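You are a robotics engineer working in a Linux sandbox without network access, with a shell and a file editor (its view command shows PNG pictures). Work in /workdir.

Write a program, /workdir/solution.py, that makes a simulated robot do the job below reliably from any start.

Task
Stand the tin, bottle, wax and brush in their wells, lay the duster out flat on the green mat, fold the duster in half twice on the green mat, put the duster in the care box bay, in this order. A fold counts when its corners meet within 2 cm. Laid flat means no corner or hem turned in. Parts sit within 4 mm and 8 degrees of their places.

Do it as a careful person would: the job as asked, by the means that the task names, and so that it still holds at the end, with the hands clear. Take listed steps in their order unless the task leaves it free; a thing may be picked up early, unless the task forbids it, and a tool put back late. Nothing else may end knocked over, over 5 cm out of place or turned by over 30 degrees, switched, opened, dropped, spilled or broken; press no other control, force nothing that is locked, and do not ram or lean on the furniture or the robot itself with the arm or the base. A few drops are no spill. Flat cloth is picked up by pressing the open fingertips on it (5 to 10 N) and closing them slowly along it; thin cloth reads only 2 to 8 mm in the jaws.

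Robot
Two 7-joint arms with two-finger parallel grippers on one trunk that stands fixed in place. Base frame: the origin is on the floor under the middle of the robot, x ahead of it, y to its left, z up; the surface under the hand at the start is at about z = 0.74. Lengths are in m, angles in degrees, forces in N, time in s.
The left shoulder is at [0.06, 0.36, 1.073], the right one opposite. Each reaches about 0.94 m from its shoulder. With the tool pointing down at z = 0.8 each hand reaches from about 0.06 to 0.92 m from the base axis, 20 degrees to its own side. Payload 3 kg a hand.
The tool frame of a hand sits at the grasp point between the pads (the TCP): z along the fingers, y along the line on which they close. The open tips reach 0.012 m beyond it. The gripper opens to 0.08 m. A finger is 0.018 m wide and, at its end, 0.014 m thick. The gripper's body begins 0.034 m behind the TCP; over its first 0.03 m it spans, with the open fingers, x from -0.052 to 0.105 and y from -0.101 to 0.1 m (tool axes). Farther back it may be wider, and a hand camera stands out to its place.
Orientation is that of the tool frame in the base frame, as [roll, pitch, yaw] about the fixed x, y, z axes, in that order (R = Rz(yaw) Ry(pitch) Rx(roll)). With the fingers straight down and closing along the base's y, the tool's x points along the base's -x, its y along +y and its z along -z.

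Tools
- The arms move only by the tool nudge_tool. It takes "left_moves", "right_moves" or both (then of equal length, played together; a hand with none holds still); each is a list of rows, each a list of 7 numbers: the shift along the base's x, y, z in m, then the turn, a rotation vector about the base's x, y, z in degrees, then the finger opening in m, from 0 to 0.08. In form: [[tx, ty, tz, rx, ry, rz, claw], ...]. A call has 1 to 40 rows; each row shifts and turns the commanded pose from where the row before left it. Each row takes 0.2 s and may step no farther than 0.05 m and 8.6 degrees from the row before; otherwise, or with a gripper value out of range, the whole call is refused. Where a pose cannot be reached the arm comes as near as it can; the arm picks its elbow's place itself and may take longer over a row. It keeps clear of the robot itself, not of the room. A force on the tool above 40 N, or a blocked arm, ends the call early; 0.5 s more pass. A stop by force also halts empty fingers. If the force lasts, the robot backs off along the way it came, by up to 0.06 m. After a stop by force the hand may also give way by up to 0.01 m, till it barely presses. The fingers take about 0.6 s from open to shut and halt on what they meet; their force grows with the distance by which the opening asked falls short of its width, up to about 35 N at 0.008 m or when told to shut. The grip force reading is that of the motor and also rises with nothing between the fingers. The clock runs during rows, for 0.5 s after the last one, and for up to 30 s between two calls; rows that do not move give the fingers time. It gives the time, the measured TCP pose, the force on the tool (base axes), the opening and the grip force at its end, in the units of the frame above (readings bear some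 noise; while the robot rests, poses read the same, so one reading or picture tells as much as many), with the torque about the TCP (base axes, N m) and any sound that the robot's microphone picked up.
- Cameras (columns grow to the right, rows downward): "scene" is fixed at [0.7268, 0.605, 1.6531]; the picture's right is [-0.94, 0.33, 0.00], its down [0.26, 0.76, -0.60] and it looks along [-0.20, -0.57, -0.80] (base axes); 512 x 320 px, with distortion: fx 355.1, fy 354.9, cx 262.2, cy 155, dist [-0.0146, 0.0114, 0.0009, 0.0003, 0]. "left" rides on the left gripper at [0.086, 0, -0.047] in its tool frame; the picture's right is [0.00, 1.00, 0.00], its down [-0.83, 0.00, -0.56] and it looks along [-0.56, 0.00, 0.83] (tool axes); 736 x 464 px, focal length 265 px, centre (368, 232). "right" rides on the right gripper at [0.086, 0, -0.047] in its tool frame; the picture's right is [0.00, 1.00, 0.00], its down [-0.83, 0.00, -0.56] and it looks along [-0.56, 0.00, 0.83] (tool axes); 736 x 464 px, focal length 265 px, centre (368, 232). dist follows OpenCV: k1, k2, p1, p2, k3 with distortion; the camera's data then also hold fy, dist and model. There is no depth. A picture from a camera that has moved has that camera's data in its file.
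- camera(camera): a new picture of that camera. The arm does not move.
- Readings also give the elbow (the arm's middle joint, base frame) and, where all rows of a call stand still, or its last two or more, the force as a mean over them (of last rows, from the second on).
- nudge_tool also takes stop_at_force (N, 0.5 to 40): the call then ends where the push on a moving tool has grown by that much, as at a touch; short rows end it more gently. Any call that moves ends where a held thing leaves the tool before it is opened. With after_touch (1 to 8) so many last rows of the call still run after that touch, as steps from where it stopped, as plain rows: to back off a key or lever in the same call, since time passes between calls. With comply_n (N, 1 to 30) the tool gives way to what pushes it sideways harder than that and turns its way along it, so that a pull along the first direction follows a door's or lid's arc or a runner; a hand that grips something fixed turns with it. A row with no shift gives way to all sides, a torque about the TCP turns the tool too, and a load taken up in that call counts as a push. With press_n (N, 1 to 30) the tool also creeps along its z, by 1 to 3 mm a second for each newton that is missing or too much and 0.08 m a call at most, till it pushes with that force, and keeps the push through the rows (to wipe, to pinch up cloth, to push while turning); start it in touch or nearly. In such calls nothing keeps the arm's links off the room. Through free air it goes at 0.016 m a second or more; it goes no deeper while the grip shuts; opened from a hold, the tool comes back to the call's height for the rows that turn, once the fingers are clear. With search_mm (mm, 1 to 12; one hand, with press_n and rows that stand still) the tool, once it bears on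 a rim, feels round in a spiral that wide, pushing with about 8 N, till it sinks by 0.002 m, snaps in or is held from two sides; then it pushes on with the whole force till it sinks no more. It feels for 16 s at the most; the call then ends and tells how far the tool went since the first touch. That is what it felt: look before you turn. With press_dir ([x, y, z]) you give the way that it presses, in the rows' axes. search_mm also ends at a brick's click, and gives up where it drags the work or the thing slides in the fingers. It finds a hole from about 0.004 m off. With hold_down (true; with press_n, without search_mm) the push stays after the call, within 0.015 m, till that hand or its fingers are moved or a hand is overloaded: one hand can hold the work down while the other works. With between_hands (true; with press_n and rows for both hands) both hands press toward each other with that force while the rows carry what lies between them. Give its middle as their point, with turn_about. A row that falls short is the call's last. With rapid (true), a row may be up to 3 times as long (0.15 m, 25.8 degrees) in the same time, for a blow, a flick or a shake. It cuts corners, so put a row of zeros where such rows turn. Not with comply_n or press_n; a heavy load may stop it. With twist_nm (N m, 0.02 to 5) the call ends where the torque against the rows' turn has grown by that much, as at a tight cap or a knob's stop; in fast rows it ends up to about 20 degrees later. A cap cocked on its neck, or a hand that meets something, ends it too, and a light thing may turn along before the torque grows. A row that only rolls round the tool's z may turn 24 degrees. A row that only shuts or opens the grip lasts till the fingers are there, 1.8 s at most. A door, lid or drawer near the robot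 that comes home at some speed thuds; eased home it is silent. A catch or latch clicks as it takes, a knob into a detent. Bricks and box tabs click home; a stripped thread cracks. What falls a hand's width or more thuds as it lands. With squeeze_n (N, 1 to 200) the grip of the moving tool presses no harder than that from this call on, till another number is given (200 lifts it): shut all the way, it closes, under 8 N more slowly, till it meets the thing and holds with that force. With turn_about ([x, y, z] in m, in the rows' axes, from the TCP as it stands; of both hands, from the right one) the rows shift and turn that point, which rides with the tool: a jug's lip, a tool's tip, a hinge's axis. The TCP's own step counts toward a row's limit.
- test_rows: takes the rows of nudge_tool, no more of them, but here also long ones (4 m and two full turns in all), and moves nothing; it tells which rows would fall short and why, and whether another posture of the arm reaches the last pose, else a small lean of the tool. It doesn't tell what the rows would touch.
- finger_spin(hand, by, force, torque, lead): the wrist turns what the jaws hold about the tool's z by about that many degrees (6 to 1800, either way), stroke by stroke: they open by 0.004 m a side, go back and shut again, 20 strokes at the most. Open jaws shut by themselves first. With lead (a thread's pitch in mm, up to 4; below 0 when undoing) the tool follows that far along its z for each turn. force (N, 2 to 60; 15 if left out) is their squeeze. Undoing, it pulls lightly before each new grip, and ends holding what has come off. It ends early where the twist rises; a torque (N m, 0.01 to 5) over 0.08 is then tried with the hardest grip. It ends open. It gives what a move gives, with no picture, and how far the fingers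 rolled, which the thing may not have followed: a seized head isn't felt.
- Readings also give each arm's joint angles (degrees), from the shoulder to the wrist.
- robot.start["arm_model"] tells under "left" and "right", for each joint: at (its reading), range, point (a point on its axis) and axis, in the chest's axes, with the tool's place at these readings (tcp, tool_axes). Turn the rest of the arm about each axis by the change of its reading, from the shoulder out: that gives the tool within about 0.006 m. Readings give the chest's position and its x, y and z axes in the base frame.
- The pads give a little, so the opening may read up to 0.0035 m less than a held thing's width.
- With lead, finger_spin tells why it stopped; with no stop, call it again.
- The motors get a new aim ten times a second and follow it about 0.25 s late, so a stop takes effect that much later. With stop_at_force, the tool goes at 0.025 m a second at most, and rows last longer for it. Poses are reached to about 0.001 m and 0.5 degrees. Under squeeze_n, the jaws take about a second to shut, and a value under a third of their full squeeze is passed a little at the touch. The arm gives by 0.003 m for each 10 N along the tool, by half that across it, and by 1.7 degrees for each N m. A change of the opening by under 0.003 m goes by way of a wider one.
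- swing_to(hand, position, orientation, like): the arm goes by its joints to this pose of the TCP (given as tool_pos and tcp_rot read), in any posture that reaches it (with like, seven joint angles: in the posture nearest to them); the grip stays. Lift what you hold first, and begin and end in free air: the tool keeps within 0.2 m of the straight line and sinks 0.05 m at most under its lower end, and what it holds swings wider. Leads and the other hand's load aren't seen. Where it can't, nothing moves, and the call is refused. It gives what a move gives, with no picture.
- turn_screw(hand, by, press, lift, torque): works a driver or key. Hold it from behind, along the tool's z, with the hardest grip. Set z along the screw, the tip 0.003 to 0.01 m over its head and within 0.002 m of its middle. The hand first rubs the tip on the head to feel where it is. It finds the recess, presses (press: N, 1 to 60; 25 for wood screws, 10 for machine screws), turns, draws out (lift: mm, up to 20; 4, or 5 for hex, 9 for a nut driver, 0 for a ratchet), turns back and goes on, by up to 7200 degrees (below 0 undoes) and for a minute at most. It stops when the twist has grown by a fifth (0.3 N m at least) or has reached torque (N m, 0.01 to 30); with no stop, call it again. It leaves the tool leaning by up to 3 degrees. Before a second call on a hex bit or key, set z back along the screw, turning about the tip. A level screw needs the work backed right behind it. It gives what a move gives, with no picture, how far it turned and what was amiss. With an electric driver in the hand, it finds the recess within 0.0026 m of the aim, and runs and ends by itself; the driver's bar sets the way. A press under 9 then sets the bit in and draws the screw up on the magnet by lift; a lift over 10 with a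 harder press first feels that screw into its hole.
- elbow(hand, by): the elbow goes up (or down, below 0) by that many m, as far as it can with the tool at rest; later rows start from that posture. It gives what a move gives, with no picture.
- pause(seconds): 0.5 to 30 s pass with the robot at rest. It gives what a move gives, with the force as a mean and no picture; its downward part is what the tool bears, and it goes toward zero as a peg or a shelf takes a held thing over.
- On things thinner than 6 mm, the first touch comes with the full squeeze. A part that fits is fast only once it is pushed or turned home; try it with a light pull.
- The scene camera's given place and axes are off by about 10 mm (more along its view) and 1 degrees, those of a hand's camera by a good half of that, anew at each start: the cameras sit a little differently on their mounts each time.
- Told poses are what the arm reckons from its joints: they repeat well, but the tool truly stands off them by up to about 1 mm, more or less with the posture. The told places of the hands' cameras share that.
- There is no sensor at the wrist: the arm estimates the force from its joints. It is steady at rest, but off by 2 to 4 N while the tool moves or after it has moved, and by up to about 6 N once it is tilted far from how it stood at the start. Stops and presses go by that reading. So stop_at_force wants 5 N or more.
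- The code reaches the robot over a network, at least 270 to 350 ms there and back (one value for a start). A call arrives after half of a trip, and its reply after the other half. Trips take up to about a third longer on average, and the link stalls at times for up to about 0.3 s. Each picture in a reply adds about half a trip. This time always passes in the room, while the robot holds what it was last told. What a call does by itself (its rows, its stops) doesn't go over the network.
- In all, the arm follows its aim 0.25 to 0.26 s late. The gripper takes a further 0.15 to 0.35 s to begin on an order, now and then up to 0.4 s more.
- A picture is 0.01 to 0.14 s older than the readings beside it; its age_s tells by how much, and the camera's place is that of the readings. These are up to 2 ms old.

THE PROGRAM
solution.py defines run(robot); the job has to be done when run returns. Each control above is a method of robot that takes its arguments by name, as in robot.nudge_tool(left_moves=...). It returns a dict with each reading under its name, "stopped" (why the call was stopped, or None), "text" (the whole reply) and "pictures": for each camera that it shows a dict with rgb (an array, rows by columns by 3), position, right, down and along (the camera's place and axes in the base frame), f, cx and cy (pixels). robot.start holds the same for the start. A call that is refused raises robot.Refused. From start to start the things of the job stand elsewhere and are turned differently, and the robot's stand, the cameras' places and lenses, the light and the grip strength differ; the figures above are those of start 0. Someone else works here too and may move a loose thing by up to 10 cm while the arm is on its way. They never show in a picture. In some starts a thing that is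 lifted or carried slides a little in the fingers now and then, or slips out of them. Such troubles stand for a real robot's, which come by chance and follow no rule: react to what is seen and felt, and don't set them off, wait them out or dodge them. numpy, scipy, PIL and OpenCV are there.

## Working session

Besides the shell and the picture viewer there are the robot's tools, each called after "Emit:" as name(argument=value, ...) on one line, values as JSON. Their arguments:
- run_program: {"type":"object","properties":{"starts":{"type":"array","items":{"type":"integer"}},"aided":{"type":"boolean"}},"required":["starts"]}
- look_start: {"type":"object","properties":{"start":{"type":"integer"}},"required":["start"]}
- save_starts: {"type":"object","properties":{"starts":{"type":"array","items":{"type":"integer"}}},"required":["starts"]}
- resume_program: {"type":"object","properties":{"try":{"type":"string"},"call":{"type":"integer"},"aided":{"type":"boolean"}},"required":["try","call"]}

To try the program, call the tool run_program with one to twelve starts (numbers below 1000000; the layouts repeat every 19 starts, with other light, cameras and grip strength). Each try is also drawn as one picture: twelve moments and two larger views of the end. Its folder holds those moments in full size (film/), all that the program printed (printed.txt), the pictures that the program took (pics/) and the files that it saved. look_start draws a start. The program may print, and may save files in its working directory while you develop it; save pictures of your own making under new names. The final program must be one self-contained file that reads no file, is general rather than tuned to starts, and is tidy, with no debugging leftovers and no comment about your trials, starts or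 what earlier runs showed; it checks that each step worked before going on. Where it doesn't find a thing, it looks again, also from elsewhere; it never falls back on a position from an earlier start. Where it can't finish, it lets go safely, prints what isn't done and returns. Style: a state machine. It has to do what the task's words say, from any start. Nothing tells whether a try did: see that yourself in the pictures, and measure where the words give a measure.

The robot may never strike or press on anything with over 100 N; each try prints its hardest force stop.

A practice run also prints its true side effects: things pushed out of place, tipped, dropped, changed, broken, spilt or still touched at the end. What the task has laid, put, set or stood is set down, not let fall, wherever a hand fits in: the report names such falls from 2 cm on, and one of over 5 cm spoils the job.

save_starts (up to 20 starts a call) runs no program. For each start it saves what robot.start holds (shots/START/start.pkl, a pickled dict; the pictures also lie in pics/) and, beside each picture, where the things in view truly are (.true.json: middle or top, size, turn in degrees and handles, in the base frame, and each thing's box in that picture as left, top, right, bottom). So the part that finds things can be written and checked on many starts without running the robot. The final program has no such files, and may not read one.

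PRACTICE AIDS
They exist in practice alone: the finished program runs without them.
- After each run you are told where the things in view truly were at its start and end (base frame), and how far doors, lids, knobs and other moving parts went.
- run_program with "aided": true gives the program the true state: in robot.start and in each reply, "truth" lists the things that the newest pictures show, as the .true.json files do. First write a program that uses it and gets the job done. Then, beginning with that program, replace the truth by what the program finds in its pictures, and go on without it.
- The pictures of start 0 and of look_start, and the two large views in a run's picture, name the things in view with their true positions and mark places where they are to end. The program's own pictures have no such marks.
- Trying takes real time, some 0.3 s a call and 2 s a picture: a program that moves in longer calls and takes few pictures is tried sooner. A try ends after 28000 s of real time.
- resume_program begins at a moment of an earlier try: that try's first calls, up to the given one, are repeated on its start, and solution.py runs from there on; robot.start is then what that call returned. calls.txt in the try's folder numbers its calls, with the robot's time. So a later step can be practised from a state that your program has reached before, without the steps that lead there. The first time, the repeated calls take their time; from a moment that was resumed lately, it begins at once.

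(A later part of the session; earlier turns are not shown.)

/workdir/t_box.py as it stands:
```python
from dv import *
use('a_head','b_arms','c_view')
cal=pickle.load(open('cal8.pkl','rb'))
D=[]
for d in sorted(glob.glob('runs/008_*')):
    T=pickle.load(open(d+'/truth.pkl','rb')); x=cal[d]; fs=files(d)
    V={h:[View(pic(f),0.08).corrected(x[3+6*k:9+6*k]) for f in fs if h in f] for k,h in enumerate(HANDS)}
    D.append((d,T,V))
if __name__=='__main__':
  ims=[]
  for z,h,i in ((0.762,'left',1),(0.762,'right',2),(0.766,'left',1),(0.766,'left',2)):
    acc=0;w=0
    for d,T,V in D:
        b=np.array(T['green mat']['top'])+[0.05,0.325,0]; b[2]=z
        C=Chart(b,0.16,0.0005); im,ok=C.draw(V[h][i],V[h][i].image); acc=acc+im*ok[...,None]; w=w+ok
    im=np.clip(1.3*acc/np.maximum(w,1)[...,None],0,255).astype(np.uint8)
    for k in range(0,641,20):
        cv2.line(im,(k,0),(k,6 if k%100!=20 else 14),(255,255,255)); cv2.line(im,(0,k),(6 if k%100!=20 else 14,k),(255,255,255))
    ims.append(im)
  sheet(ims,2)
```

```bash
cd /workdir; cat src/f_outline.py src/e_plan.py; cat src/x3.py src/x2.py
```

```text
# ------------------------------------------------------------------ the duster's outline

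SQUARE = 0.298
# `arms` point from the corner along its two edges, `runs` tell how far these go on straight.
Corner = namedtuple("Corner", "p angle arms runs blunt")


def left_of(v):
    return np.cross(UP, v)


def crossing(a, u, b, v):
    """Where the level line through a along u meets the one through b along v."""
    return a + u * ((b - a) @ left_of(v)) / (u @ left_of(v))


class Outline:
    """The edge of the duster as a camera sees it on the table: points, anticlockwise."""

    GAP = 0.0015

    def __init__(self, view, middle, half=0.42, height=0.003):
        chart = Chart(at_height(middle, TABLE_Z + height), half, 0.001)
        blue, seen = chart.draw(view, view.blueness())
        contours = cv2.findContours(np.uint8((blue > 0) & seen), cv2.RETR_EXTERNAL,
                                    cv2.CHAIN_APPROX_NONE)[0]
        contour = max(contours, key=cv2.contourArea, default=None)
        self.area = 0 if contour is None else cv2.contourArea(contour) * chart.cell ** 2
        if self.area < 0.0004:
            raise Setback("the duster is not in sight")
        pixels = contour[::-1 if cv2.contourArea(contour, True) > 0 else 1, 0]
        cut = ~ndimage.binary_erosion(seen, iterations=3)[pixels[:, 1], pixels[:, 0]]
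        ring = ndimage.gaussian_filter1d(chart.place(pixels), 1.2, axis=0, mode="wrap")
        length = np.r_[0, np.cumsum(np.linalg.norm(np.diff(ring, axis=0), axis=1))]
        at = np.arange(0, length[-1], self.GAP)
        self.points = np.stack([np.interp(at, length, c) for c in ring.T], 1)
        self.true = np.interp(at, length, cut) == 0
        self.whole, self.eye = self.true.all(), view.eye.p
        moments = cv2.moments(contour)
        self.middle = chart.place(np.array([moments["m10"], moments["m01"]]) / moments["m00"])

    def corners(self):
        """The places where the edge turns outwards by more than 50 degrees, in their order."""
        ahead, behind = (np.roll(self.points, k, 0) - self.points for k in (-14, 14))
        angles = np.degrees(np.arctan2(np.cross(ahead, behind)[:, 2], (ahead * behind).sum(1))) % 360
        angles = angles + 1e-6 * np.arange(len(angles))
        tips = (angles == ndimage.minimum_filter1d(angles, 25, mode="wrap")) & (angles < 130)
        return [self._corner(k) for k in np.nonzero(tips & self.true)[0]]

    def _corner(self, k):
        tip, lines = self.points[k], []
        for way in (1, -1):
            arm = self.points[(k + way * np.arange(5, 215)) % len(self.points)]
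            for end in range(12, len(arm)):
                chord = arm[end] - arm[0]
                if abs((arm[:end] - arm[0]) @ left_of(unit(chord))).max() > 0.003 + 0.015 * norm(chord):
                    break
            start = arm[:min(40, max(12, end - 5))]
            along = np.linalg.svd(start - start.mean(0), full_matrices=False)[2][0]
            along *= np.sign(along @ (arm[11] - arm[0]))
            lines.append((start.mean(0), along, norm(arm[end] - tip)))
        (a, u, _), (b, v, _) = lines
        angle = (bearing(v) - bearing(u)) % 360
        p = crossing(a, u, b, v) if 60 < angle < 120 else tip
        return Corner(p, angle, (u, v), (lines[0][2], lines[1][2]), norm(p - tip))

    def tips(self):
        """The points of the edge that stand out farthest in some direction."""
        hull = cv2.approxPolyDP(cv2.convexHull(np.float32(self.points[:, :2])), 0.008, True)[:, 0]
        return [self.nearest(at_height(p, self.middle[2])) for p in hull]

    def depth(self, p):
        """How far inside the edge a point lies."""
        return cv2.pointPolygonTest(np.float32(self.points[:, :2] * 1000), tuple(1000 * p[:2]), True) / 1000

    def nearest(self, p):
        return self.points[np.argmin(np.linalg.norm(self.points - p, axis=1))]

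    def jut(self, tip):
        """From the mean of the edge round a tip to the tip: the longer, the sharper it is."""
        k = np.argmin(np.linalg.norm(self.points - tip, axis=1))
        return self.points[k] - self.points[np.arange(k - 30, k + 31) % len(self.points)].mean(0)

    def quadrangle(self):
        """Corners of four lines that are fitted to the edge, anticlockwise from near left."""
        ring = np.c_[cv2.boxPoints(cv2.minAreaRect(np.float32(self.points[:, :2]))), self.points[:4, 2]]
        ring = ring[np.argsort([(bearing(p - ring.mean(0)) - 90) % 360 for p in ring])]
        sides = []
        for a, b in zip(ring, np.roll(ring, -1, 0)):
            along, across = unit(b - a), left_of(unit(b - a))
            s, t = (self.points - a) @ along, (self.points - a) @ across
            own = (abs(s - norm(b - a) / 2) < norm(b - a) / 2 - 0.015) & (t < 0.03)
            slope, offset = np.polyfit(s[own], t[own], 1) if own.sum() > 10 else (0, 0)
            sides.append((a + offset * across, unit(along + slope * across)))
        return np.array([crossing(*sides[k - 1], *sides[k]) for k in range(4)])

    def shift_to(self, other, spot, shift=np.zeros(3), radius=0.045):
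        """How far the edge near a spot has to move to lie on that of another outline."""
        near = self.points[np.linalg.norm((self.points - spot)[:, :2], axis=1) < radius]
        edge = other.points[other.true]
        if len(near) == 0 or len(edge) == 0:
            return shift, np.inf
        tree = cKDTree(edge)
        for _ in range(30):
            distance, nearest = tree.query(near + shift)
            weights = 1 / (1 + (distance / max(2 * np.median(distance), 0.002)) ** 2) ** 2
            shift = shift + np.average(edge[nearest] - near - shift, 0, weights)
        return at_height(shift, 0), np.median(distance)

    def correction(self, close, spot):
        """How far the edge near a spot is from where this outline has it, told by a closer one.

        An edge that stands up from the table shows in different places from the two cameras.
        """
        if norm((self.nearest(spot) - spot)[:2]) > 0.04:
            return np.zeros(3)
        shift, misfit = self.shift_to(close, spot)
        slant, close_slant = (at_height(spot - o.eye, 0) / (o.eye - spot)[2] for o in (self, close))
        apart = close_slant - slant
        height = np.clip(shift @ apart / (apart @ apart + 0.02), 0, 0.03)
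        log('correction', shift * 1000, misfit * 1000, height * 1000)  # DEV
        if misfit > 0.008 or norm(shift - height * apart) > 0.022:
            raise Setback("the duster is not where it was")
        return shift - height * close_slant


def is_square(corner, slack=12):
    return abs(corner.angle - 90) < slack and min(corner.runs) > 0.035 and corner.blunt < 0.008


# ------------------------------------------------------------------ planning a transfer

Obstacle = namedtuple("Obstacle", "pose half is_round")
Transfer = namedtuple("Transfer", "cost hand pick place goal width")
CARRY_Z = 0.78
RELEASE_GAP = 0.006


def lattice(low, high, counts):
    return np.array(list(itertools.product(*map(np.linspace, low, high, counts))))


HAND_BODY = np.vstack([lattice((-0.021, -0.101, -0.036), (0.021, 0.101, -0.036), (3, 15, 1)),
                       lattice((-0.027, -0.101, -0.1), (0.027, 0.101, -0.056), (2, 15, 3)),
                       lattice((-0.052, -0.02, -0.074), (-0.035, 0.02, -0.034), (2, 3, 3)),
                       lattice((0.072, -0.018, -0.07), (0.105, 0.018, -0.034), (2, 3, 2)),
                       lattice((0.035, 0, -0.075), (0.06, 0, -0.075), (3, 1, 1))])
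FINGER = np.vstack([lattice((-0.009, 0, -0.006), (0.009, 0.014, 0.012), (3, 3, 3)),
                    lattice((-0.011, 0.006, -0.034), (0.011, 0.026, -0.02), (2, 3, 2))])


def hand_points(jaw):
    finger = FINGER + [0, jaw / 2, 0]
    return np.vstack([finger, finger * [1, -1, 1], HAND_BODY])


def arm_balls(hand, pose):
    """Centres of balls of 0.058 m radius that hold the wrist and the forearm."""
    wrist = wrist_of(hand, pose)
    return np.vstack([placed(pose, [(0, 0, -0.15), (0, 0, -WRIST_TO_TCP)]),
                      np.linspace(wrist, elbow_of(hand, wrist), 9)[:6]])


def gap_to(obstacles, points):
    """Least distance from the points to the table and the obstacles, below zero inside."""
    points = points.reshape(-1, 3)
    gap = points[:, 2].min() - TABLE_Z
    for pose, half, is_round in obstacles:
        local = abs((points - pose.p) @ pose.R)
        if is_round:
            local[:, 0], local[:, 1] = np.hypot(local[:, 0], local[:, 1]), 0
        out = local - half
        gap = min(gap, (np.linalg.norm(np.maximum(out, 0), axis=1) + np.minimum(out.max(1), 0)).min())
    return gap


def part_obstacles(part, pose):
    return [Obstacle(Pose(placed(pose, (solid.min(0) + solid.max(0)) / 2), pose.R),
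                     np.ptp(solid, axis=0) / 2, part.is_round) for solid in part.solids]


def box_obstacles(box):
    x, y = BOX_HALF
    blocks = [((-x, -y, 0), (x, y, FLOOR_Z)), ((INSERT_X, -y, 0), (x, y, INSERT_Z)),
              ((-x, -y, 0), (BOX_WALL - x, y, RIM_Z)), ((x - BOX_WALL, -y, 0), (x, y, RIM_Z)),
              ((-x, -y, 0), (x, BOX_WALL - y, RIM_Z)), ((-x, y - BOX_WALL, 0), (x, y, RIM_Z))]
    return [Obstacle(Pose(placed(box, (low + high) / 2), box.R), (high - low) / 2, False)
            for low, high in np.array(blocks)]


def well_pose(box, name):
    return Pose(placed(box, (WELL_X, WELL_Y[name], FLOOR_Z)), box.R)


def spun(pose, yaws):
    return [Pose(pose.p, turn(yaw * UP) @ pose.R) for yaw in yaws]


def grips(part, pose):
    """Ways to grip a part with level jaws: the tool's pose, the width held, and a cost."""
    corners = placed(pose, part.corners)
    middle, top = placed(pose, part.middle), corners[:, 2].max()
    upright = abs(pose.R[2, 2]) > 0.7
    level_axis = pose.R[:, 0] if upright else pose.R[:, 2]
    step = 15 if upright and part.is_round else 90
    leans = (15, 0, -15, -25, -35, -42, -48) if upright else (45, 20, 0, -20, -45, -55, -70)
    if part.name == "bottle":
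        middle = placed(pose, 0.05 * UP if upright else 0.042 * UP)
    for yaw, lean in itertools.product(bearing(level_axis) + np.arange(0, 360, step), leans):
        R = tool(yaw, lean)
        width, length = np.ptp(corners @ R[:, 1]), np.ptp(corners @ compass(yaw))
        tip = -(FINGER @ R[2]).min()
        z = top - (0.0115 if part.name == "tin" else 0.014) + tip
        if part.name == "bottle" or not upright:
            z = max(middle[2], corners[:, 2].min() + tip + 0.003)
        shifts = [0] if part.is_round or lean > -30 else [0, length / 2 - 0.011, length / 2 - 0.006]
        for shift in shifts if width < 0.066 else []:
            cost = (lean / 60) ** 2 + 20 * shift + 0.3 * (width > length + 0.002)
            yield Pose(at_height(middle + shift * compass(yaw), z), R), width, cost


class Planner:
    """Finds grips and routes that keep the hand and its load off the things round it."""

    def __init__(self, box, parts, duster):
        self.box, self.parts, self.duster = box, parts, duster

    def obstacles(self, but):
        return box_obstacles(self.box) + [o for name, pose in self.parts.items() if name != but
                                          for o in part_obstacles(PARTS[name], pose)]

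    def on_duster(self, points):
        """Share of the points that may be in the heap of cloth."""
        points = points.reshape(-1, 3)
        low = points[points[:, 2] < TABLE_Z + 0.05]
        return (self.duster.query(low[:, :2])[0] < 0.005).sum() / len(points)

    def standing_cost(self, hand, pose, jaw, obstacles):
        """Cost of bringing the hand straight down to a pose; infinite if that can't be done."""
        if not (within_reach(hand, pose) and within_reach(hand, raised(pose, 0.06))
                and pose.p[1] * SIDE[hand] > -0.3):
            return np.inf
        lifts = np.arange(0, 0.07, 0.012)[:, None, None] * UP
        points = placed(pose, hand_points(jaw))
        fingers, body = points[:2 * len(FINGER)], points[2 * len(FINGER):]
        gap = min(gap_to(obstacles, body + lifts), gap_to(obstacles, fingers + lifts) + 0.003,
                  gap_to(obstacles, arm_balls(hand, pose)) - 0.058)
        if gap < 0.0025:
            return np.inf
        return (150 * max(0, 0.009 - gap) + 40 * max(0, 0.02 - spare_reach(hand, pose))
                + 3 * self.on_duster(fingers))

    def release_pose(self, place, width):
        """The place pose, raised as far as the fingers need to clear the rim of the box."""
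        fingers = placed(place, hand_points(width + RELEASE_GAP))[:2 * len(FINGER)]
        for lift in np.arange(0, 0.0065, 0.001):
            if gap_to(box_obstacles(self.box), fingers + lift * UP) > 0.001:
                break
        return raised(place, lift)

    def transfers(self, part, pose, goals):
        """All ways to move a part to one of the goals in one grip, the best first."""
        obstacles, own = self.obstacles(part.name), part_obstacles(part, pose)
        found, known = [], {}
        for hand, (pick, width, cost) in itertools.product(HANDS, list(grips(part, pose))):
            cost += self.standing_cost(hand, pick, width + 0.014, obstacles)
            if cost == np.inf or gap_to(own, placed(pick, HAND_BODY)) < 0.003:
                continue
            for goal in goals:
                place = chain(goal, chain(inverse(pose), pick))
                key = (hand, *np.round(np.r_[place.p * 500, place.R.ravel() * 20]))
                if key not in known:
                    known[key] = self.standing_cost(hand, self.release_pose(place, width),
                                                    width + RELEASE_GAP, obstacles)
                if known[key] < np.inf:
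                    twist = unwound_yaw(hand, place)[1] - unwound_yaw(hand, pick)[1]
                    found.append(Transfer(cost + known[key] + (twist / 200) ** 2,
                                          hand, pick, place, goal, width))
        return sorted(found, key=lambda transfer: transfer.cost)

    def to_well(self, part, pose):
        yaws = range(0, 360, 15 if part.is_round else 180)
        return self.transfers(part, pose, spun(well_pose(self.box, part.name), yaws))

    def to_bay(self, part, pose):
        """Ways to stand a part up in the bay so that a new grip can take it to its well."""
        goals = []
        for y in (0.0, -0.05, 0.05):
            spot = Pose(placed(self.box, BAY_MIDDLE + [0, y, 0]), self.box.R)
            others = self.obstacles(part.name)[len(box_obstacles(self.box)):]
            if gap_to(others, spot.p + 0.03 * UP) > 0.029:
                goals += spun(spot, range(0, 360, 30))
        return self.transfers(part, pose, goals)

    def route(self, part, transfer, end):
        """Way points from the pick to the end pose, low but clear of everything."""
        hand, pick = transfer.hand, transfer.pick
        load = placed(chain(inverse(transfer.place), transfer.goal), part.points)
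        points = np.vstack([load, hand_points(transfer.width)])
        obstacles, best = self.obstacles(part.name), (np.inf, None)
        detours = [None] + [BAY_MIDDLE + [x, y, 0] for x in (0, -0.1, -0.2) for y in (0, -0.1, 0.1)]

        def at_level(pose, z):
            return raised(pose, z - placed(pose, load)[:, 2].min())

        for z, detour in itertools.product((CARRY_Z, CARRY_Z + 0.015, CARRY_Z + 0.06), detours):
            way = [at_level(pick, z), at_level(end, z)]
            if detour is not None:
                halfway = blend(hand, *way, [0.5])[0]
                way.insert(1, at_level(Pose(placed(self.box, detour), halfway.R), z))
            poses = [p for a, b in zip(way, way[1:]) for p in blend(hand, a, b, np.linspace(0, 1, 20))]
            cloud = np.array([placed(p, points) for p in poses])
            gap = min(gap_to(obstacles, cloud), gap_to(
                obstacles, np.array([arm_balls(hand, p) for p in poses])) - 0.058)
            cost = (sum(norm(b.p - a.p) for a, b in zip(way, way[1:])) + 20 * (z - CARRY_Z)
                    + 300 * max(0, 0.006 - gap) + 30 * max(0, 0.013 - gap)
                    + 10 * self.on_duster(cloud[:, :len(load)]))
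            if cost < best[0] and all(within_reach(hand, p) for p in poses):
                best = (cost, way + [end])
        return best[1]
def rel(msg):
    dev_pic(robot,'right'); c=np.array(robot.truth['duster']['own_corners']); log('STEP',msg,'w',round(A.width('right')*1e3,1),'z',round((A.pose('right').p[2]-.74)*1e3,1),((c-c0)*1e3).round().astype(int).tolist(),round(cdist(c,c).max()*1e3))
def grip(p,out,J,lean,press,anchor,z=0.0045):
    global c0
    R=turn(lean*left_of(out))@tool(wrap(bearing(out)+90,180))
    pose=on_tiptoe(Pose(p,R),J,TABLE_Z+z)
    A.move(*A.overhead(right=raised(pose,0.05)),{'right_jaw':J,'rows':3})
    A.move({'right':raised(pose,0.012)},{'right':pose,'step':0.004},step=0.02)
    c0=np.array(robot.truth['duster']['own_corners'])
    opt=dict(press_n=press,press_dir=[0,0,-1]) if press else {}
    A.feel({'right':None,'rows':4},**opt); rel(f'pressed J{J} lean{lean} press{press} anchor{anchor}')
    s=A.aim['right']; n=int(J/0.004)
    for ks in (range(1,n//2+1),range(n//2+1,n+1)):
        A.feel(*[{'right':s.p-anchor*k/n*J/2*out+0.0003*(k%2)*left_of(out),'right_jaw':(1-k/n)*J} for k in ks],{'right':None,'rows':2},**opt); rel('closed')
    C.holds={'right':Hold(pose,Bite(J,0,4,0.001))}
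def drag(way):
    for k,(p,yaw) in enumerate(way):
        C.carry([{'right':(p,yaw)}],0.025)
        if k in (0,len(way)-2): rel('drag')
    C.let_go(); rel('released')
C.look(); nl,nr,fr,fl=C.outline.quadrangle(); box=C.bench.box; bay=placed(box,BAY_MIDDLE); X,Y=box.R[:,0],box.R[:,1]
if V['kind']=='edge':
    J,g,lean,press,anchor=V['cfg']; out=unit(nl-nr); p=nl+V.get('ss',0.45)*(fl-nl)
    grip(p+(g-J/2)*out,out,J,lean,press,anchor); L=0.155-(J-g); foot=bay-0.0775*Y-0.007*X; z=TABLE_Z+V.get('low',0.07); st=A.pose('right').p
    drag([(at_height(st+0.04*Y,z),0),(at_height(foot+0.02*Y,z),0),(at_height(foot+(L-0.02)*Y,z-0.01),0),(foot+(L+0.005)*Y+0.02*UP,0)])
else:
    J,inset,zz,press=V['cfg']; d=unit(fl-nr)
    grip(fl-inset*d,left_of(d),J,0,press,0,zz); z=TABLE_Z+V.get('low',0.07); st=A.pose('right').p; yaw=yaw_of(A.aim['right']); D=unit(X+Y)
    end=bay+(0.11-inset)*D
    drag([(at_height(st+0.03*d,z),yaw),(at_height(end-0.19*D,z),yaw),(at_height(end-0.04*D,z-0.01),yaw),(end+0.02*UP,yaw)])
C.look(placed(box,BAY_MIDDLE-[0.04,0,FLOOR_Z]))
def rel(msg):
    dev_pic(robot,'right'); c=np.array(robot.truth['duster']['own_corners']); log('STEP',msg,'w',round(A.width('right')*1e3,1),'z',round((A.pose('right').p[2]-.74)*1e3,1),((c-c0)*1e3).round().astype(int).tolist())
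def scoop(p,out,J,g,lean,press,anchor=1):
    global c0
    R=turn(lean*left_of(out))@tool(wrap(bearing(out)+90,180))
    pose=on_tiptoe(Pose(p+(g-J/2)*out,R),J,TABLE_Z+0.004)
    A.move(*A.overhead(right=raised(pose,0.05)),{'right_jaw':J,'rows':3})
    A.move({'right':raised(pose,0.01)},{'right':pose,'step':0.004},step=0.02)
    dev_pic(robot,'right'); c0=np.array(robot.truth['duster']['own_corners'])
    A.feel({'right':None,'rows':6},press_n=press,press_dir=[0,0,-1]); rel(f'pressed J{J} g{g} lean{lean} press{press} anchor{anchor}')
    s=A.aim['right']; n=int(J/0.003)
    A.feel(*[{'right':s.p-anchor*max(0,k-1)/n*J/2*out+0.0003*(k%2)*left_of(out),'right_jaw':max(0,1-k/n)*J} for k in range(1,n+2)],{'right':None,'rows':4},press_n=press,press_dir=[0,0,-1]); rel('closed')
    A.feel({'right':raised(A.aim['right'],0.04)},still('right'),step=0.01); rel('lifted')
    A.feel({'right':raised(A.aim['right'],-0.035)},{'right_jaw':0.03,'rows':4},{'right':raised(A.aim['right'],0.02)},step=0.01); rel('released')
C.look(); nl,nr,fr,fl=C.outline.quadrangle()
for end,cfg in zip((0,1),V['cfg']):
    a,b,o=((nl,fl,unit(nl-nr)),(nr,fr,unit(nr-nl)))[end]
    scoop(a+0.016*unit(b-a),o,*cfg)
```

```bash
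cd /workdir; cat src/d_parts.py; sed -n 1,40p src/d_bench.py; grep -v '^#.* t=' runs/042_start18/log.txt | cut -c1-220 | head -50
```

```text
# ------------------------------------------------------------------ the parts

def lathe(*profile):
    """Corner points of a round solid from (radius, height) pairs."""
    return np.concatenate([circle(0, 0, r, z, 32)[0] for r, z in profile])


def block(half_x, half_y, bottom, top, bevel):
    low, high = np.array([-half_x, -half_y, bottom]), np.array([half_x, half_y, top])
    insets = [bevel * np.array(k) for k in itertools.product((0, 0.3, 0.42, 1), repeat=3)
              if sorted(k) in ([0, 1, 1], [0.3, 0.3, 1], [0.42] * 3)]
    return np.concatenate([box_corners(low + inset, high - inset) for inset in insets])


def inside(hull, uv, margin):
    """Which pixels lie more than the margin within a convex polygon."""
    contour = hull.astype(np.float32)
    return np.array([cv2.pointPolygonTest(contour, (float(u), float(v)), True) > margin
                     for u, v in uv])


def silhouettes(solids, pose, view):
    """The visible outlines of convex solids, as points and tangents in their own frame."""
    rims = []
    for corners in solids:
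        uv = view.project(placed(pose, corners))
        order = cv2.convexHull(uv.astype(np.float32), returnPoints=False)[:, 0]
        rims.append((corners[order], uv[order]))
    eye = (view.eye.p - pose.p) @ pose.R
    curves = []
    for k, (rim, _) in enumerate(rims):
        ring = np.vstack([rim, rim[:1]])
        steps = np.diff(ring, axis=0)
        length = np.r_[0, np.cumsum(np.linalg.norm(steps, axis=1))]
        at = np.arange(0.001, length[-1], 0.002)
        piece = np.searchsorted(length, at) - 1
        tangents = steps[piece] / np.diff(length)[piece, None]
        points = ring[piece] + tangents * (at - length[piece])[:, None]
        keep = np.ones(len(points), bool)
        for j, (_, hull) in enumerate(rims):
            between = (solids[j].mean(0) - solids[k].mean(0))[2]
            if j != k and between * (eye[2] - solids[k][:, 2].mean() - between / 2) > 0:
                keep &= ~inside(hull, view.project(placed(pose, points)), -1.0)
        curves.append((points[keep], tangents[keep]))
    return curves


Layer = namedtuple("Layer", "corners top side")


class Part:
    """A part as a stack of convex layers with their colours; its origin is under its foot.

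    Between the two heights of `label` its colour is not known.
    """

    def __init__(self, name, key, layers, rests, is_round, sure, label=(0, 0)):
        self.name, self.key, self.layers, self.is_round = name, key, layers, is_round
        self.sure, self.label = sure, label
        self.solids = [layer.corners for layer in layers]
        self.corners = np.concatenate(self.solids)
        self.size = np.ptp(self.corners, axis=0)
        self.middle = self.size[2] / 2 * UP
        self.rests = [np.eye(3)] + [turn(r) for r in rests]
        self.paints = sorted({paint for layer in layers for paint in layer[1:]})
        self._cover(layers)

    def _cover(self, layers):
        """Spread points with their normals and paints over the outside."""
        random, skin = np.random.default_rng(0), []
        hulls = [ConvexHull(solid) for solid in self.solids]
        for layer, hull in zip(layers, hulls):
            faces = layer.corners[hull.simplices]
            areas = np.linalg.norm(np.cross(*np.diff(faces, axis=1).transpose(1, 0, 2)), axis=1)
            count = int(200 * hull.area / sum(h.area for h in hulls))
            picks = np.searchsorted(np.cumsum(areas) / areas.sum(), (np.arange(count) + 0.5) / count)
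            points = (faces[picks] * random.dirichlet(np.ones(3), count)[..., None]).sum(1)
            normals = hull.equations[picks, :3]
            paints = np.where(normals[:, 2] > 0.9, *[self.paints.index(p) for p in layer[1:]])
            out = np.all([((points + gap * normals) @ h.equations[:, :3].T + h.equations[:, 3]).max(1) > 0
                          for h in hulls for gap in (0.0001, 0.004)], 0)
            out &= (points[:, 2] <= self.label[0]) | (points[:, 2] > self.label[1])
            skin.append((points[out], normals[out], paints[out]))
        self.points, self.normals, self.paint = joined(*skin)

    def sunk(self, depth):
        """What shows of the part when it stands this deep in a well."""
        layers = [layer._replace(corners=np.maximum(layer.corners, [-1, -1, depth]))
                  for layer in self.layers]
        return Part(self.name, self.key, layers, [], self.is_round, self.sure, self.label)

    def resting(self, xy, yaw, rest, level):
        """The pose in which the part's middle is over xy and it lies on the given level."""
        R = turn(yaw * UP) @ rest
        return Pose(at_height(np.r_[xy[:2], 0] - R @ self.middle,
                              level - (self.corners @ R[2]).min()), R)

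    def match(self, views, p, R):
        """How well the colours in the views agree with each of many poses, from 0 to 1."""
        points = p[:, None] + self.points @ R.transpose(0, 2, 1)
        normals = self.normals @ R.transpose(0, 2, 1)
        spokes = np.array([compass(a)[:2] for a in range(0, 360, 30)])
        total, count = 0, 0.02
        for view in views:
            rays = view.eye.p - points
            distance = np.linalg.norm(rays, axis=2)
            uv = np.clip(view.project(points), -10, 2000)
            facing = np.maximum((rays * normals).sum(2) / distance, 0)
            weight = facing * sample(view.free, uv) / facing.sum(1, keepdims=True)
            alike = np.choose(self.paint, [sample(view.likeness(p), uv) for p in self.paints])
            rim = np.take_along_axis(uv, np.argmax(uv @ spokes.T, 1)[..., None], 1)
            halo = rim + spokes * (2 + 0.004 * view.focal[0] / distance.mean(1))[:, None, None]
            spill = sample(view.likeness(self.key), halo).mean(1)
            total = total + (weight * (alike - 0.7 * spill[:, None])).sum(1)
            count = count + weight.sum(1)
        return total / np.maximum(count, 0.5)

    def fit(self, views, pose, motions, reaches, least_match=0.0):
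        """Fit the outline to the edges, moving it by the motions: rows of a shift and a turn.

        Gives the pose, and how sure it is by both the edges and the colours.
        """

        def outline(x, near):
            moved, shown = (nudged(pose, v @ motions, self.middle) for v in (x, near))
            return [edges_of(view, moved, curve, layer.side) for view in views
                    for layer, curve in zip(self.layers, silhouettes(self.solids, shown, view))
                    if len(curve[0])]

        x, share = fit_outline(outline, np.zeros(len(motions)), np.ones(len(motions)), reaches)
        pose = nudged(pose, x @ motions, self.middle)
        self.last = share, float(self.match(views, pose.p[None], pose.R[None])[0])  # DEV
        return pose, share * max(least_match, float(self.match(views, pose.p[None], pose.R[None])[0]))


PARTS = {part.name: part for part in (
    Part("tin", "tin glare",
         [Layer(lathe((0.024, 0), (0.024, 0.018)), "tin", "tin"),
          Layer(lathe((0.0237, 0.018), (0.0237, 0.0265), (0.0225, 0.0278)), "pale", "pale black"),
          Layer(lathe((0.0212, 0.0278), (0.0212, 0.028)), "tin glare", "tin glare")],
         [(90, 0, 0), (180, 0, 0)], True, 0.4),
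    Part("bottle", "amber", [Layer(lathe((0.014, 0), (0.015, 0.001), (0.015, 0.052), (0.007, 0.06)),
                                   "amber", "amber"),
                             Layer(lathe((0.009, 0.0635), (0.009, 0.078)), "black sheen", "black")],
         [(90, 0, 0)], True, 0.45, (0.012, 0.045)),
    Part("wax", "wax", [Layer(block(0.017, 0.012, 0, 0.034, 0.0015), "wax", "wax")],
         [(90, 0, 0)], False, 0.7),
    Part("brush", "beech", [Layer(block(0.028, 0.011, 0, 0.016, 0.0005), "black", "black"),
                            Layer(block(0.029, 0.012, 0.016, 0.034, 0.004), "beech", "beech")],
         [(90, 0, 0)], False, 0.55))}
SLIDING = np.diag([0.004, 0.004, 0.0005, 0.3, 0.3, 6])


def ground_level(box, p):
    """Height of what a part would stand on at this place."""
    x, y, _ = (at_height(p, TABLE_Z) - box.p) @ box.R
    if abs(x) > BOX_HALF[0] or abs(y) > BOX_HALF[1]:
        return TABLE_Z
    return TABLE_Z + (INSERT_Z if x > INSERT_X else FLOOR_Z)


def likely_places(part, views, middle, half):
    """The spots that most look like a small patch of the part's key colour."""
    height = 0.045 if part.name == "bottle" else 0.028
    chart = Chart(at_height(middle, TABLE_Z + height), half, 0.003)
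    colour = chart.merge(views, lambda v: v.likeness(part.key))
    patch = cv2.GaussianBlur(colour, (0, 0), 3) - cv2.GaussianBlur(colour, (0, 0), 9)
    rows, columns = np.nonzero((patch == ndimage.maximum_filter(patch, 13)) & (patch > 0.02))
    return [chart.place((columns[k], rows[k])) for k in np.argsort(-patch[rows, columns])[:6]]


def search_round(part, views, spot, rest, level, random):
    """The best match of colours near a spot, by ever narrower random tries."""
    base = part.resting((0, 0), 0, rest, level)
    best = np.array([[spot[0], spot[1], 0.0]])
    for shift, spin in ((0.012, 180), (0.006, 60), (0.003, 25), (0.0015, 8)):
        tries = np.vstack([best, best[random.integers(len(best), size=150)]
                           + random.normal(size=(150, 3)) * (shift, shift, spin)])
        spins = Rotation.from_rotvec(tries[:, 2:] * UP, degrees=True).as_matrix()
        scores = part.match(views, tries * [1, 1, 0] + spins @ base.p, spins @ rest)
        best = tries[np.argsort(-scores)[:8]]
    return scores.max(), part.resting(best[0], best[0, 2], rest, level)


def find_part(part, views, box, middle, half):
    """Pose of a part that rests within a square, and how sure that is, from 0 to 1."""
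    spots, found = likely_places(part, views, middle, half), [(None, 0.0)]
    random = np.random.default_rng(1)
    for rest in part.rests:
        guesses = [search_round(part, views, s, rest, ground_level(box, s), random)
                   for s in spots + spots[:1] * 2]
        for _, pose in sorted(guesses, key=lambda g: -g[0])[:4]:
            pose, sure = part.fit(views, pose, SLIDING, (8, 5, 3, 2))
            found.append((pose, sure * (1 if pose.R[2, 2] > 0.9 else 0.85)))
        if max(sure for _, sure in found) > part.sure:
            break
    return max(found, key=lambda f: f[1])


# ------------------------------------------------------------------ the mat and the box

MAT_HALF = 0.195
MAT_RULING = np.arange(-0.175, 0.18, 0.05)
MAT_GRID = lines(*[((g, -0.175, 0), (g, 0.175, 0)) for g in MAT_RULING],
                 *[((-0.175, g, 0), (0.175, g, 0)) for g in MAT_RULING], gap=0.0125)
MAT_BORDER = rectangle(0, 0, MAT_HALF, MAT_HALF, 0, gap=0.0125)

# The box's own x points from the bay to the wells; heights count from the table.
BOX_HALF, BOX_WALL = np.array([0.143, 0.12]), 0.006
FLOOR_Z, INSERT_Z, RIM_Z = 0.006, 0.018, 0.026
INSERT_X, WELL_X = 0.063, 0.1002
WELL_Y = {"tin": 0.0805, "bottle": 0.017, "wax": -0.034, "brush": -0.0851}
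BAY_MIDDLE = np.array([-0.0375, 0.0, FLOOR_Z])
WELL_RIMS = {"tin": circle(WELL_X, WELL_Y["tin"], 0.0253, INSERT_Z, 72),
             "bottle": circle(WELL_X, WELL_Y["bottle"], 0.0163, INSERT_Z, 48),
             "wax": rectangle(WELL_X, WELL_Y["wax"], 0.0183, 0.0133, INSERT_Z, 0.002),
             "brush": rectangle(WELL_X, WELL_Y["brush"], 0.0303, 0.0133, INSERT_Z, 0.002)}
INSERT_EDGES = joined(*WELL_RIMS.values(),
                      lines(((INSERT_X, -0.105, INSERT_Z), (INSERT_X, 0.105, INSERT_Z))))
RIM_EDGES = rectangle(0, 0, *BOX_HALF, RIM_Z, gap=0.008)
BENCH_MIDDLE = np.array([0.65, 0.0, TABLE_Z])
MOUNT_SPREAD = [0.004, 0.004, 0.008, 0.6, 0.6, 0.6]


def edges_of(view, pose, curve, cue=None):
    return Edges(view, placed(pose, curve[0]), curve[1] @ pose.R.T, cue)


def box_edges(view, box):
    return [edges_of(view, box, INSERT_EDGES, "tan"), edges_of(view, box, RIM_EDGES)]


def nudged(pose, change, pivot=(0, 0, 0)):
    """A pose shifted and turned about a point of its own, both in the base's axes."""
    R = turn(change[3:]) @ pose.R
    return Pose(placed(pose, pivot) + change[:3] - R @ pivot, R)

VARIANT {'skip': 0, 'layings': 6, 'setbacks': 5, 'once': 1}
#4 pic 005_right.png
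#6 pic 007_right.png
#9 pic 011_left.png
#11 pic 014_left.png
survey 0.8835483 0.59947664 0.8801 [0.5267, -0.1796, 0.74] [0.5781, 0.1457, 0.74] -0.1515
seated? tin 0.0107 [-0.8999, -0.4036, -0.0128] ('ERR', [297.5, 39.9, 6.0])
noted tin 0.7049 ('ERR', [-0.6, 1.9, 0.4])
seated? bottle 0.0609 [-0.7682, -0.2026, -0.0106] ('ERR', [334.4, -111.6, 6.0])
noted bottle 0.6031 ('ERR', [-0.1, 1.7, 0.1])
seated? wax 0.0 [-0.7066, 0.694, -0.0104] ('ERR', [248.2, 183.4, 6.0, 41.8])
noted wax 0.627 ('ERR', [-0.4, 0.8, 0.1, -2.9])
seated? brush 0.0 [-0.6465, 1.7292, -0.0091] ('ERR', [304.1, -36.7, 6.0, -7.2])
noted brush 0.7306 ('ERR', [0.2, 2.1, 0.3, -0.1])
plan tin True left 0.6725 [(-43.991419775172304, 0.0), (-45.151544576751554, 0.03481396421865292)]
#14 pic 019_left.png
close tin 0.6789 ('ERR', [-0.2, 0.7, 0.0])
plan tin True left 0.6744 [(-42.97194982839949, 0.0), (-45.15154992746062, 0.038444249594684655)]
SETBACK stopped in row 10 (left hand): the held thing left the tool; the commanded pose is now the measured one
#23 pic 031_left.png
overview 0.9668 [-0.491, 0.2786, -0.0001]
seated? tin 0.0206 [-0.7313, -0.1743, -0.0053] ('ERR', [263.0, 24.3, -6.0])
noted tin 0.3567 ('ERR', [-0.1, 1.2, -12.0, 'LYING'])
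seated? bottle 0.0362 [-0.494, 0.0315, -0.003] ('ERR', [333.9, -111.2, 6.0])
noted bottle 0.2398 ('ERR', [-96.2, -537.6, -0.0])
seated? wax 0.0 [-0.2955, 0.863, -0.0032] ('ERR', [247.8, 183.8, 6.0, 41.9])
noted wax 0.6681 ('ERR', [-0.9, 1.1, -0.0, -1.9])
seated? brush 0.0052 [-0.004, 0.1236, -0.0005] ('ERR', [303.7, -36.3, 6.0, -7.1])
noted brush 0.495 ('ERR', [-0.3, 1.3, -0.0, 1.9])
SETBACK no grip is open on the tin
#25 pic 034_left.png
overview 0.9912 [0.3773, 0.3292, -0.0001]
seated? tin 0.0104 [-0.4766, -0.4842, -0.0079] ('ERR', [263.5, 24.4, -6.0])
noted tin 0.3302 ('ERR', [-0.6, 6.4, -12.0, 'LYING'])
seated? bottle 0.0 [-0.3717, -0.2539, -0.0046] ('ERR', [334.3, -111.1, 6.0])
noted bottle 0.673 ('ERR', [-0.3, 2.9, -0.0])
seated? wax 0.0 [-0.4627, -0.3716, -0.0055] ('ERR', [248.1, 183.9, 6.0, 41.8])
noted wax 0.6284 ('ERR', [-1.5, 1.4, -0.0, -5.3])
seated? brush 0.0 [0.1387, -0.7213, -0.001] ('ERR', [303.9, -36.2, 6.0, -7.2])
noted brush 0.7059 ('ERR', [0.4, 2.5, -0.0, 0.2])
SETBACK no grip is open on the tin
#27 pic 037_left.png
overview 0.9845 [-0.812, -0.2272, -0.0001]
seated? tin 0.0132 [-0.5951, -0.106, -0.0048] ('ERR', [262.7, 24.2, -6.0])
noted tin 0.3922 ('ERR', [3.4, 1.2, -12.0, 'LYING'])
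seated? bottle 0.0621 [-0.3283, 0.0824, -0.0025] ('ERR', [333.5, -111.3, 6.0])
noted bottle 0.4786 ('ERR', [-0.7, 1.6, -0.0])
seated? wax 0.0 [-0.3948, 0.5576, -0.0047] ('ERR', [247.3, 183.7, 6.0, 41.8])
noted wax 0.6933 ('ERR', [-1.2, 0.8, -0.0, -6.6])
seated? brush 0.0 [0.1309, 0.3193, -0.0003] ('ERR', [303.0, -36.4, 6.0, -7.2])
```

```bash
cd /workdir; sed -n 16,40p runs/042_start18/log.txt | cut -c1-260; cat mm.py; python3 mm.py 1 2 042_start18=19,31,34,37 2>&1 | tail -1; ls runs/042_start18/pics | head -40
```

```text
noted tin 0.7049 ('ERR', [-0.6, 1.9, 0.4])
seated? bottle 0.0609 [-0.7682, -0.2026, -0.0106] ('ERR', [334.4, -111.6, 6.0])
noted bottle 0.6031 ('ERR', [-0.1, 1.7, 0.1])
seated? wax 0.0 [-0.7066, 0.694, -0.0104] ('ERR', [248.2, 183.4, 6.0, 41.8])
noted wax 0.627 ('ERR', [-0.4, 0.8, 0.1, -2.9])
seated? brush 0.0 [-0.6465, 1.7292, -0.0091] ('ERR', [304.1, -36.7, 6.0, -7.2])
noted brush 0.7306 ('ERR', [0.2, 2.1, 0.3, -0.1])
plan tin True left 0.6725 [(-43.991419775172304, 0.0), (-45.151544576751554, 0.03481396421865292)]
#13 t=39.2 r=58 left [0.3804, 0.1888, 0.8391] rot [180.0, 0.0, 136.1] F [0.2, 1.2, 0.6] w 0.0799 q [-17, 0, 45, 163, 0, 17, -15]  
#14 pic 019_left.png
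close tin 0.6789 ('ERR', [-0.2, 0.7, 0.0])
plan tin True left 0.6744 [(-42.97194982839949, 0.0), (-45.15154992746062, 0.038444249594684655)]
#16 t=43.6 r=66 left [0.3813, 0.187, 0.8284] rot [179.9, 0.0, 137.0] F [-1.6, -0.2, 0.2] w 0.0621 q [-17, 4, 43, 162, -10, 15, -7]  
#17 t=46.9 r=69 left [0.3815, 0.1871, 0.7684] rot [179.9, -0.1, 137.0] F [0.7, 0.8, 0.3] w 0.0621 q [-1, 19, 19, 156, -46, 8, 20] {'stop_at_force': 9} 
#18 t=48.7 r=72 left [0.3815, 0.1871, 0.7686] rot [-180.0, 0.0, 137.0] F [0.9, 1.2, 0.1] w 0.0462 q [-1, 19, 19, 156, -46, 8, 20]  
#19 t=52.0 r=78 left [0.5596, 0.2118, 0.8075] rot [-179.6, -0.3, 135.9] F [-1.2, 0.1, 0.6] w 0.0 q [-17, 28, 31, 131, -30, 28, -7]  stopped in row 10 (left hand): the held thing left the tool; the commanded pose is now the measured one
SETBACK stopped in row 10 (left hand): the held thing left the tool; the commanded pose is now the measured one
#20 t=53.8 r=81 left [0.5594, 0.2112, 0.808] rot [-179.7, -0.2, 135.8] F [-1.2, -0.8, 0.4] w 0.0543 q [-17, 28, 31, 131, -30, 28, -7]  
#21 t=55.8 r=83 left [0.5588, 0.2111, 0.8783] rot [-179.7, -0.2, 135.8] F [0.5, 1.8, -0.7] w 0.0543 q [-23, 18, 39, 133, -19, 35, -14]  
#22 t=60.9 r=88 left [0.4621, 0.1444, 1.0438] rot [-179.8, -33.9, -0.1] F [-0.5, 0.5, -2.9] w 0.0799 q [-3, -28, 35, 159, -8, 16, -140]  
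#23 pic 031_left.png
overview 0.9668 [-0.491, 0.2786, -0.0001]
seated? tin 0.0206 [-0.7313, -0.1743, -0.0053] ('ERR', [263.0, 24.3, -6.0])
noted tin 0.3567 ('ERR', [-0.1, 1.2, -12.0, 'LYING'])
seated? bottle 0.0362 [-0.494, 0.0315, -0.003] ('ERR', [333.9, -111.2, 6.0])
# mm.py scale cols run:ids ... : sheet of pictures from several runs (ids: python slice or comma list)
from dv import *
sc=float(sys.argv[1]); cols=int(sys.argv[2]); ims=[]
for a in sys.argv[3:]:
    r,sel=a.split('=');  d=sorted(glob.glob(f'runs/{r}*'))[0] if '_' not in r else 'runs/'+r
    f=sorted(glob.glob(d+'/pics/*.png'))
    f=eval('f['+sel+']') if ':' in sel else [x for x in f if int(os.path.basename(x).split('_')[0]) in map(int,sel.split(','))]
    for x in f:
        im=cv2.resize(cv2.imread(x)[:,:,::-1],(int(736*sc),int(464*sc)),interpolation=cv2.INTER_AREA); cv2.putText(im,r+'/'+os.path.basename(x)[:-4],(4,16),0,0.5,(255,255,0),1,cv2.LINE_AA); ims.append(im)
sheet(ims,cols)
000_left.json
000_left.png
000_right.json
000_right.png
000_scene.json
000_scene.png
005_right.json
005_right.png
007_right.json
007_right.png
011_left.json
011_left.png
014_left.json
014_left.png
019_left.json
019_left.png
031_left.json
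031_left.png
034_left.json
034_left.png
037_left.json
037_left.png
040_left.json
040_left.png
```

View /workdir/v/m.png

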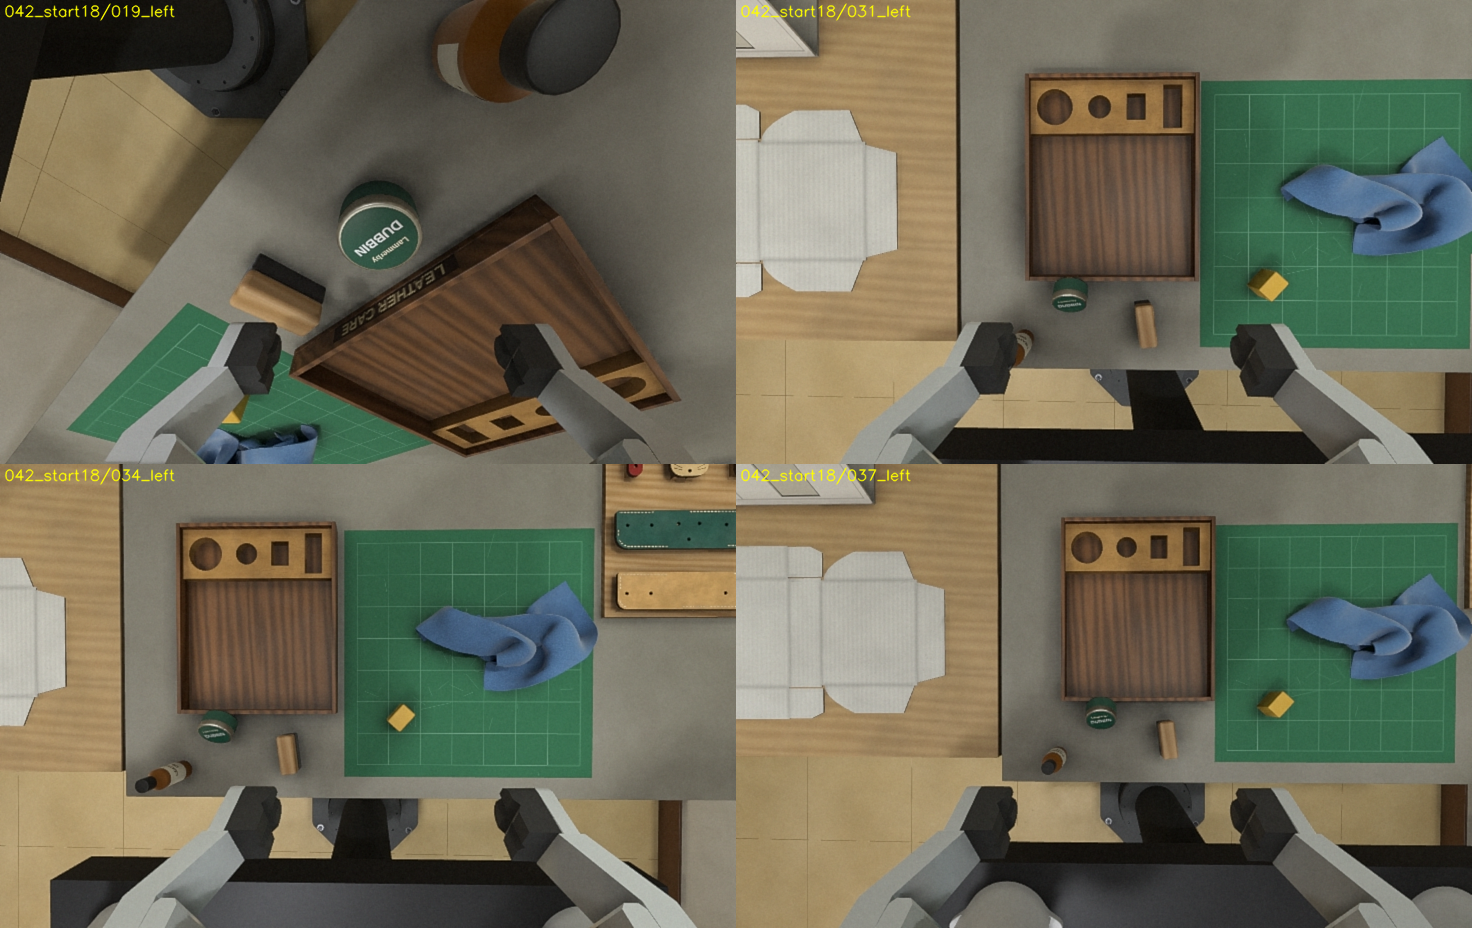

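```bash
cd /workdir; cat dv.py; cat t_parts.py | head -40; sed -n 1,234p src/c_view.py | grep -n "def \|class " 
```

```text
# dev helpers: exec the source modules, load saved pictures
import json,glob,pickle,os,sys,cv2,numpy as np
def use(*names,g=None):
    g=g if g is not None else sys._getframe(1).f_globals
    for n in names: exec(compile(open(f'/workdir/src/{n}.py').read(),f'/workdir/src/{n}.py','exec'),g)
def pic(path):
    c=json.load(open(path[:-4]+'.json')); c['rgb']=cv2.imread(path)[:,:,::-1].copy(); return c
def files(d): return [x for x in sorted(glob.glob(d+'/pics/*.png')) if 'scene' not in x]
def sheet(ims,cols,path='v/m.png'):
    ims=list(ims); h=max(i.shape[0] for i in ims); w=max(i.shape[1] for i in ims)
    ims=[cv2.copyMakeBorder(i,0,h-i.shape[0],0,w-i.shape[1],0) for i in ims]
    while len(ims)%cols: ims.append(np.zeros_like(ims[0]))
    cv2.imwrite(path,np.vstack([np.hstack(ims[i:i+cols]) for i in range(0,len(ims),cols)])[:,:,::-1])
def load_run(d,g):
    """calibrated views of a run: dict file number -> (view, following log lines)"""
    import re
    fs=files(d); jaw={'left':0.08,'right':0.08}; info={}; cur=None
    for l in open(d+'/log.txt'):
        m=re.match(r'#\d+ t=\S+ r=\S+ (\w+) .* w (\S+) q',l)
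        if m: jaw[m[1]]=float(m[2]); cur=None
        m=re.search(r'pic .*?(\d+_(\w+)\.png)',l)
        if m and m[2]!='scene': cur=m[1]; info[cur]=[jaw[m[2]],'']
        elif cur: info[cur][1]+=l
    cache=d+'/cal.pkl'
    S={h:[g['View'](pic(f),0.08) for f in fs if h in os.path.basename(f)][:3] for h in ('left','right')} if not os.path.exists(cache) else None
    if S:
        al=S['left']+S['right']; mat,box,E,q=g['calibrate'](S,g['find_mat'](al)[1],g['find_box'](al)[1])
        pickle.dump((tuple(mat),tuple(box),E,{h:S[h][2].cast for h in S}),open(cache,'wb'))
    mat,box,E,C=pickle.load(open(cache,'rb'))
    def view(name):
        h=name[4:-4] if name[3]=='_' else name[5:-4]
        return g['View'](pic(d+'/pics/'+name),info[name][0],E[h],C[h])
    return g['Pose'](*mat),g['Pose'](*box),info,view
from t_box import *
use('d_parts')
import t_box
SH={'dubbin tin':(lambda a:[lathe((a[0],0),(a[0],a[1])),lathe((a[2],a[1]),(a[2],0.028-a[3]),(a[2]-a[3],0.028))],[0.0235,0.019,0.024,0.001]),
'oil bottle':(lambda a:[lathe((a[0]-0.001,0),(a[0],0.001),(a[0],a[1]),(a[2],a[3])),lathe((a[4],a[5]),(a[4],a[6]))],[0.015,0.052,0.007,0.06,0.009,0.063,0.078]),
'wax block':(lambda a:[block(a[0],a[1],0,0.034,a[2])],[0.012,0.017,0.001]),
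'horsehair brush':(lambda a:[block(a[0],a[1],0,a[2],0.0005),block(a[3],a[4],a[2],0.034,a[5])],[0.011,0.027,0.016,0.012,0.029,0.004])}
ims=[];POSES={}
for name,(mk,a0) in SH.items():
  res=[]
  for n,(d,T,V) in enumerate(D):
    c=np.array(T[name]['centre']); vs=[v for v in V['left'][1:] if norm(v.eye.p-c)<0.3]
    if not vs: continue
    def outline(x,near):
        P=level_pose(*x[:3]); Pn=level_pose(*near[:3]); E=[]; Sn=mk(near[3:]); S=mk(x[3:])
        A=np.concatenate(Sn); dA=np.concatenate(S)-A
        for v in vs:
            p,t=silhouettes(Sn,Pn,v)
            dist=np.linalg.norm(p[:,None]-A,axis=2); # move each point like the segment it lies on
            rel=A[None]-p[:,None]; al=(rel*t[:,None]).sum(2); off=np.linalg.norm(rel-al[...,None]*t[:,None],axis=2)
            i=np.argmin(np.where(al>=0,off*100+al,9),1); j=np.argmin(np.where(al<0,off*100-al,9),1); r=np.arange(len(p)); w=(al[r,i]/(al[r,i]-al[r,j]+1e-9))[:,None]
            E.append(Edges(v,placed(P,p+dA[i]*(1-w)+dA[j]*w),t@P.R.T,True,False))
        return E
    x,q=fit_outline(outline,[c[0],c[1],T[name]['yaw'],*a0],[0.002,0.002,2]+[0.002]*len(a0),(5,3,2))
    res.append([*((x[:2]-c[:2])*1e3),x[2]-T[name]['yaw'],q,*(x[3:]*1e3)])
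    POSES[d,name]=x[:3]
    if n<9:
        e=min(outline(x,x),key=lambda e:norm(e.view.eye.p-c)+(0 if 60<e.view.project(c)[1]<330 and 60<e.view.project(c)[0]<670 else 9)); v=e.view
        u,w=v.project(c).astype(int); im=cv2.resize(cv2.copyMakeBorder(v.image.astype(np.uint8),80,80,80,80,0)[w+25:w+135,u+25:u+135],(220,220),interpolation=cv2.INTER_CUBIC)
        for p in (v.project(e.points)-[u-55,w-55]+0.5)*2-0.5: cv2.circle(im,tuple(int(round(k)) for k in p),0,(255,0,255),1)
        ims.append(im)
  print(name,np.round(np.median(res,0),2),'\n  sd',np.round(np.std(res,0),2))
sheet(ims,9)
pickle.dump(POSES,open('poses8.pkl','wb'))
26:def eye_pose(target, yaw, tilt, distance):
32:def box_corners(low, high):
36:def sample(image, uv):
44:class View:
47:    def __init__(self, picture, jaw=None, error=np.zeros(6), cast=None):
60:    def _balance(self, cast):
81:    def likeness(self, paint):
89:    def blueness(self):
93:    def _hide_fingers(self, jaw):
100:    def hide(self, points):
104:    def corrected(self, error):
110:    def project(self, points):
114:    def on_level(self, uv, z):
121:class Chart:
124:    def __init__(self, middle, half, cell):
130:    def place(self, uv):
134:    def draw(self, view, image):
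139:    def merge(self, views, image_of):
152:def lines(*ends, gap=0.004):
162:def rectangle(x, y, half_x, half_y, z, gap=0.004):
167:def circle(x, y, radius, z, count=36):
172:def joined(*curves):
176:def seek_edges(edges, reach):
210:def fit_outline(outline, x, spread, reaches):
218:    def pixels(values):
```

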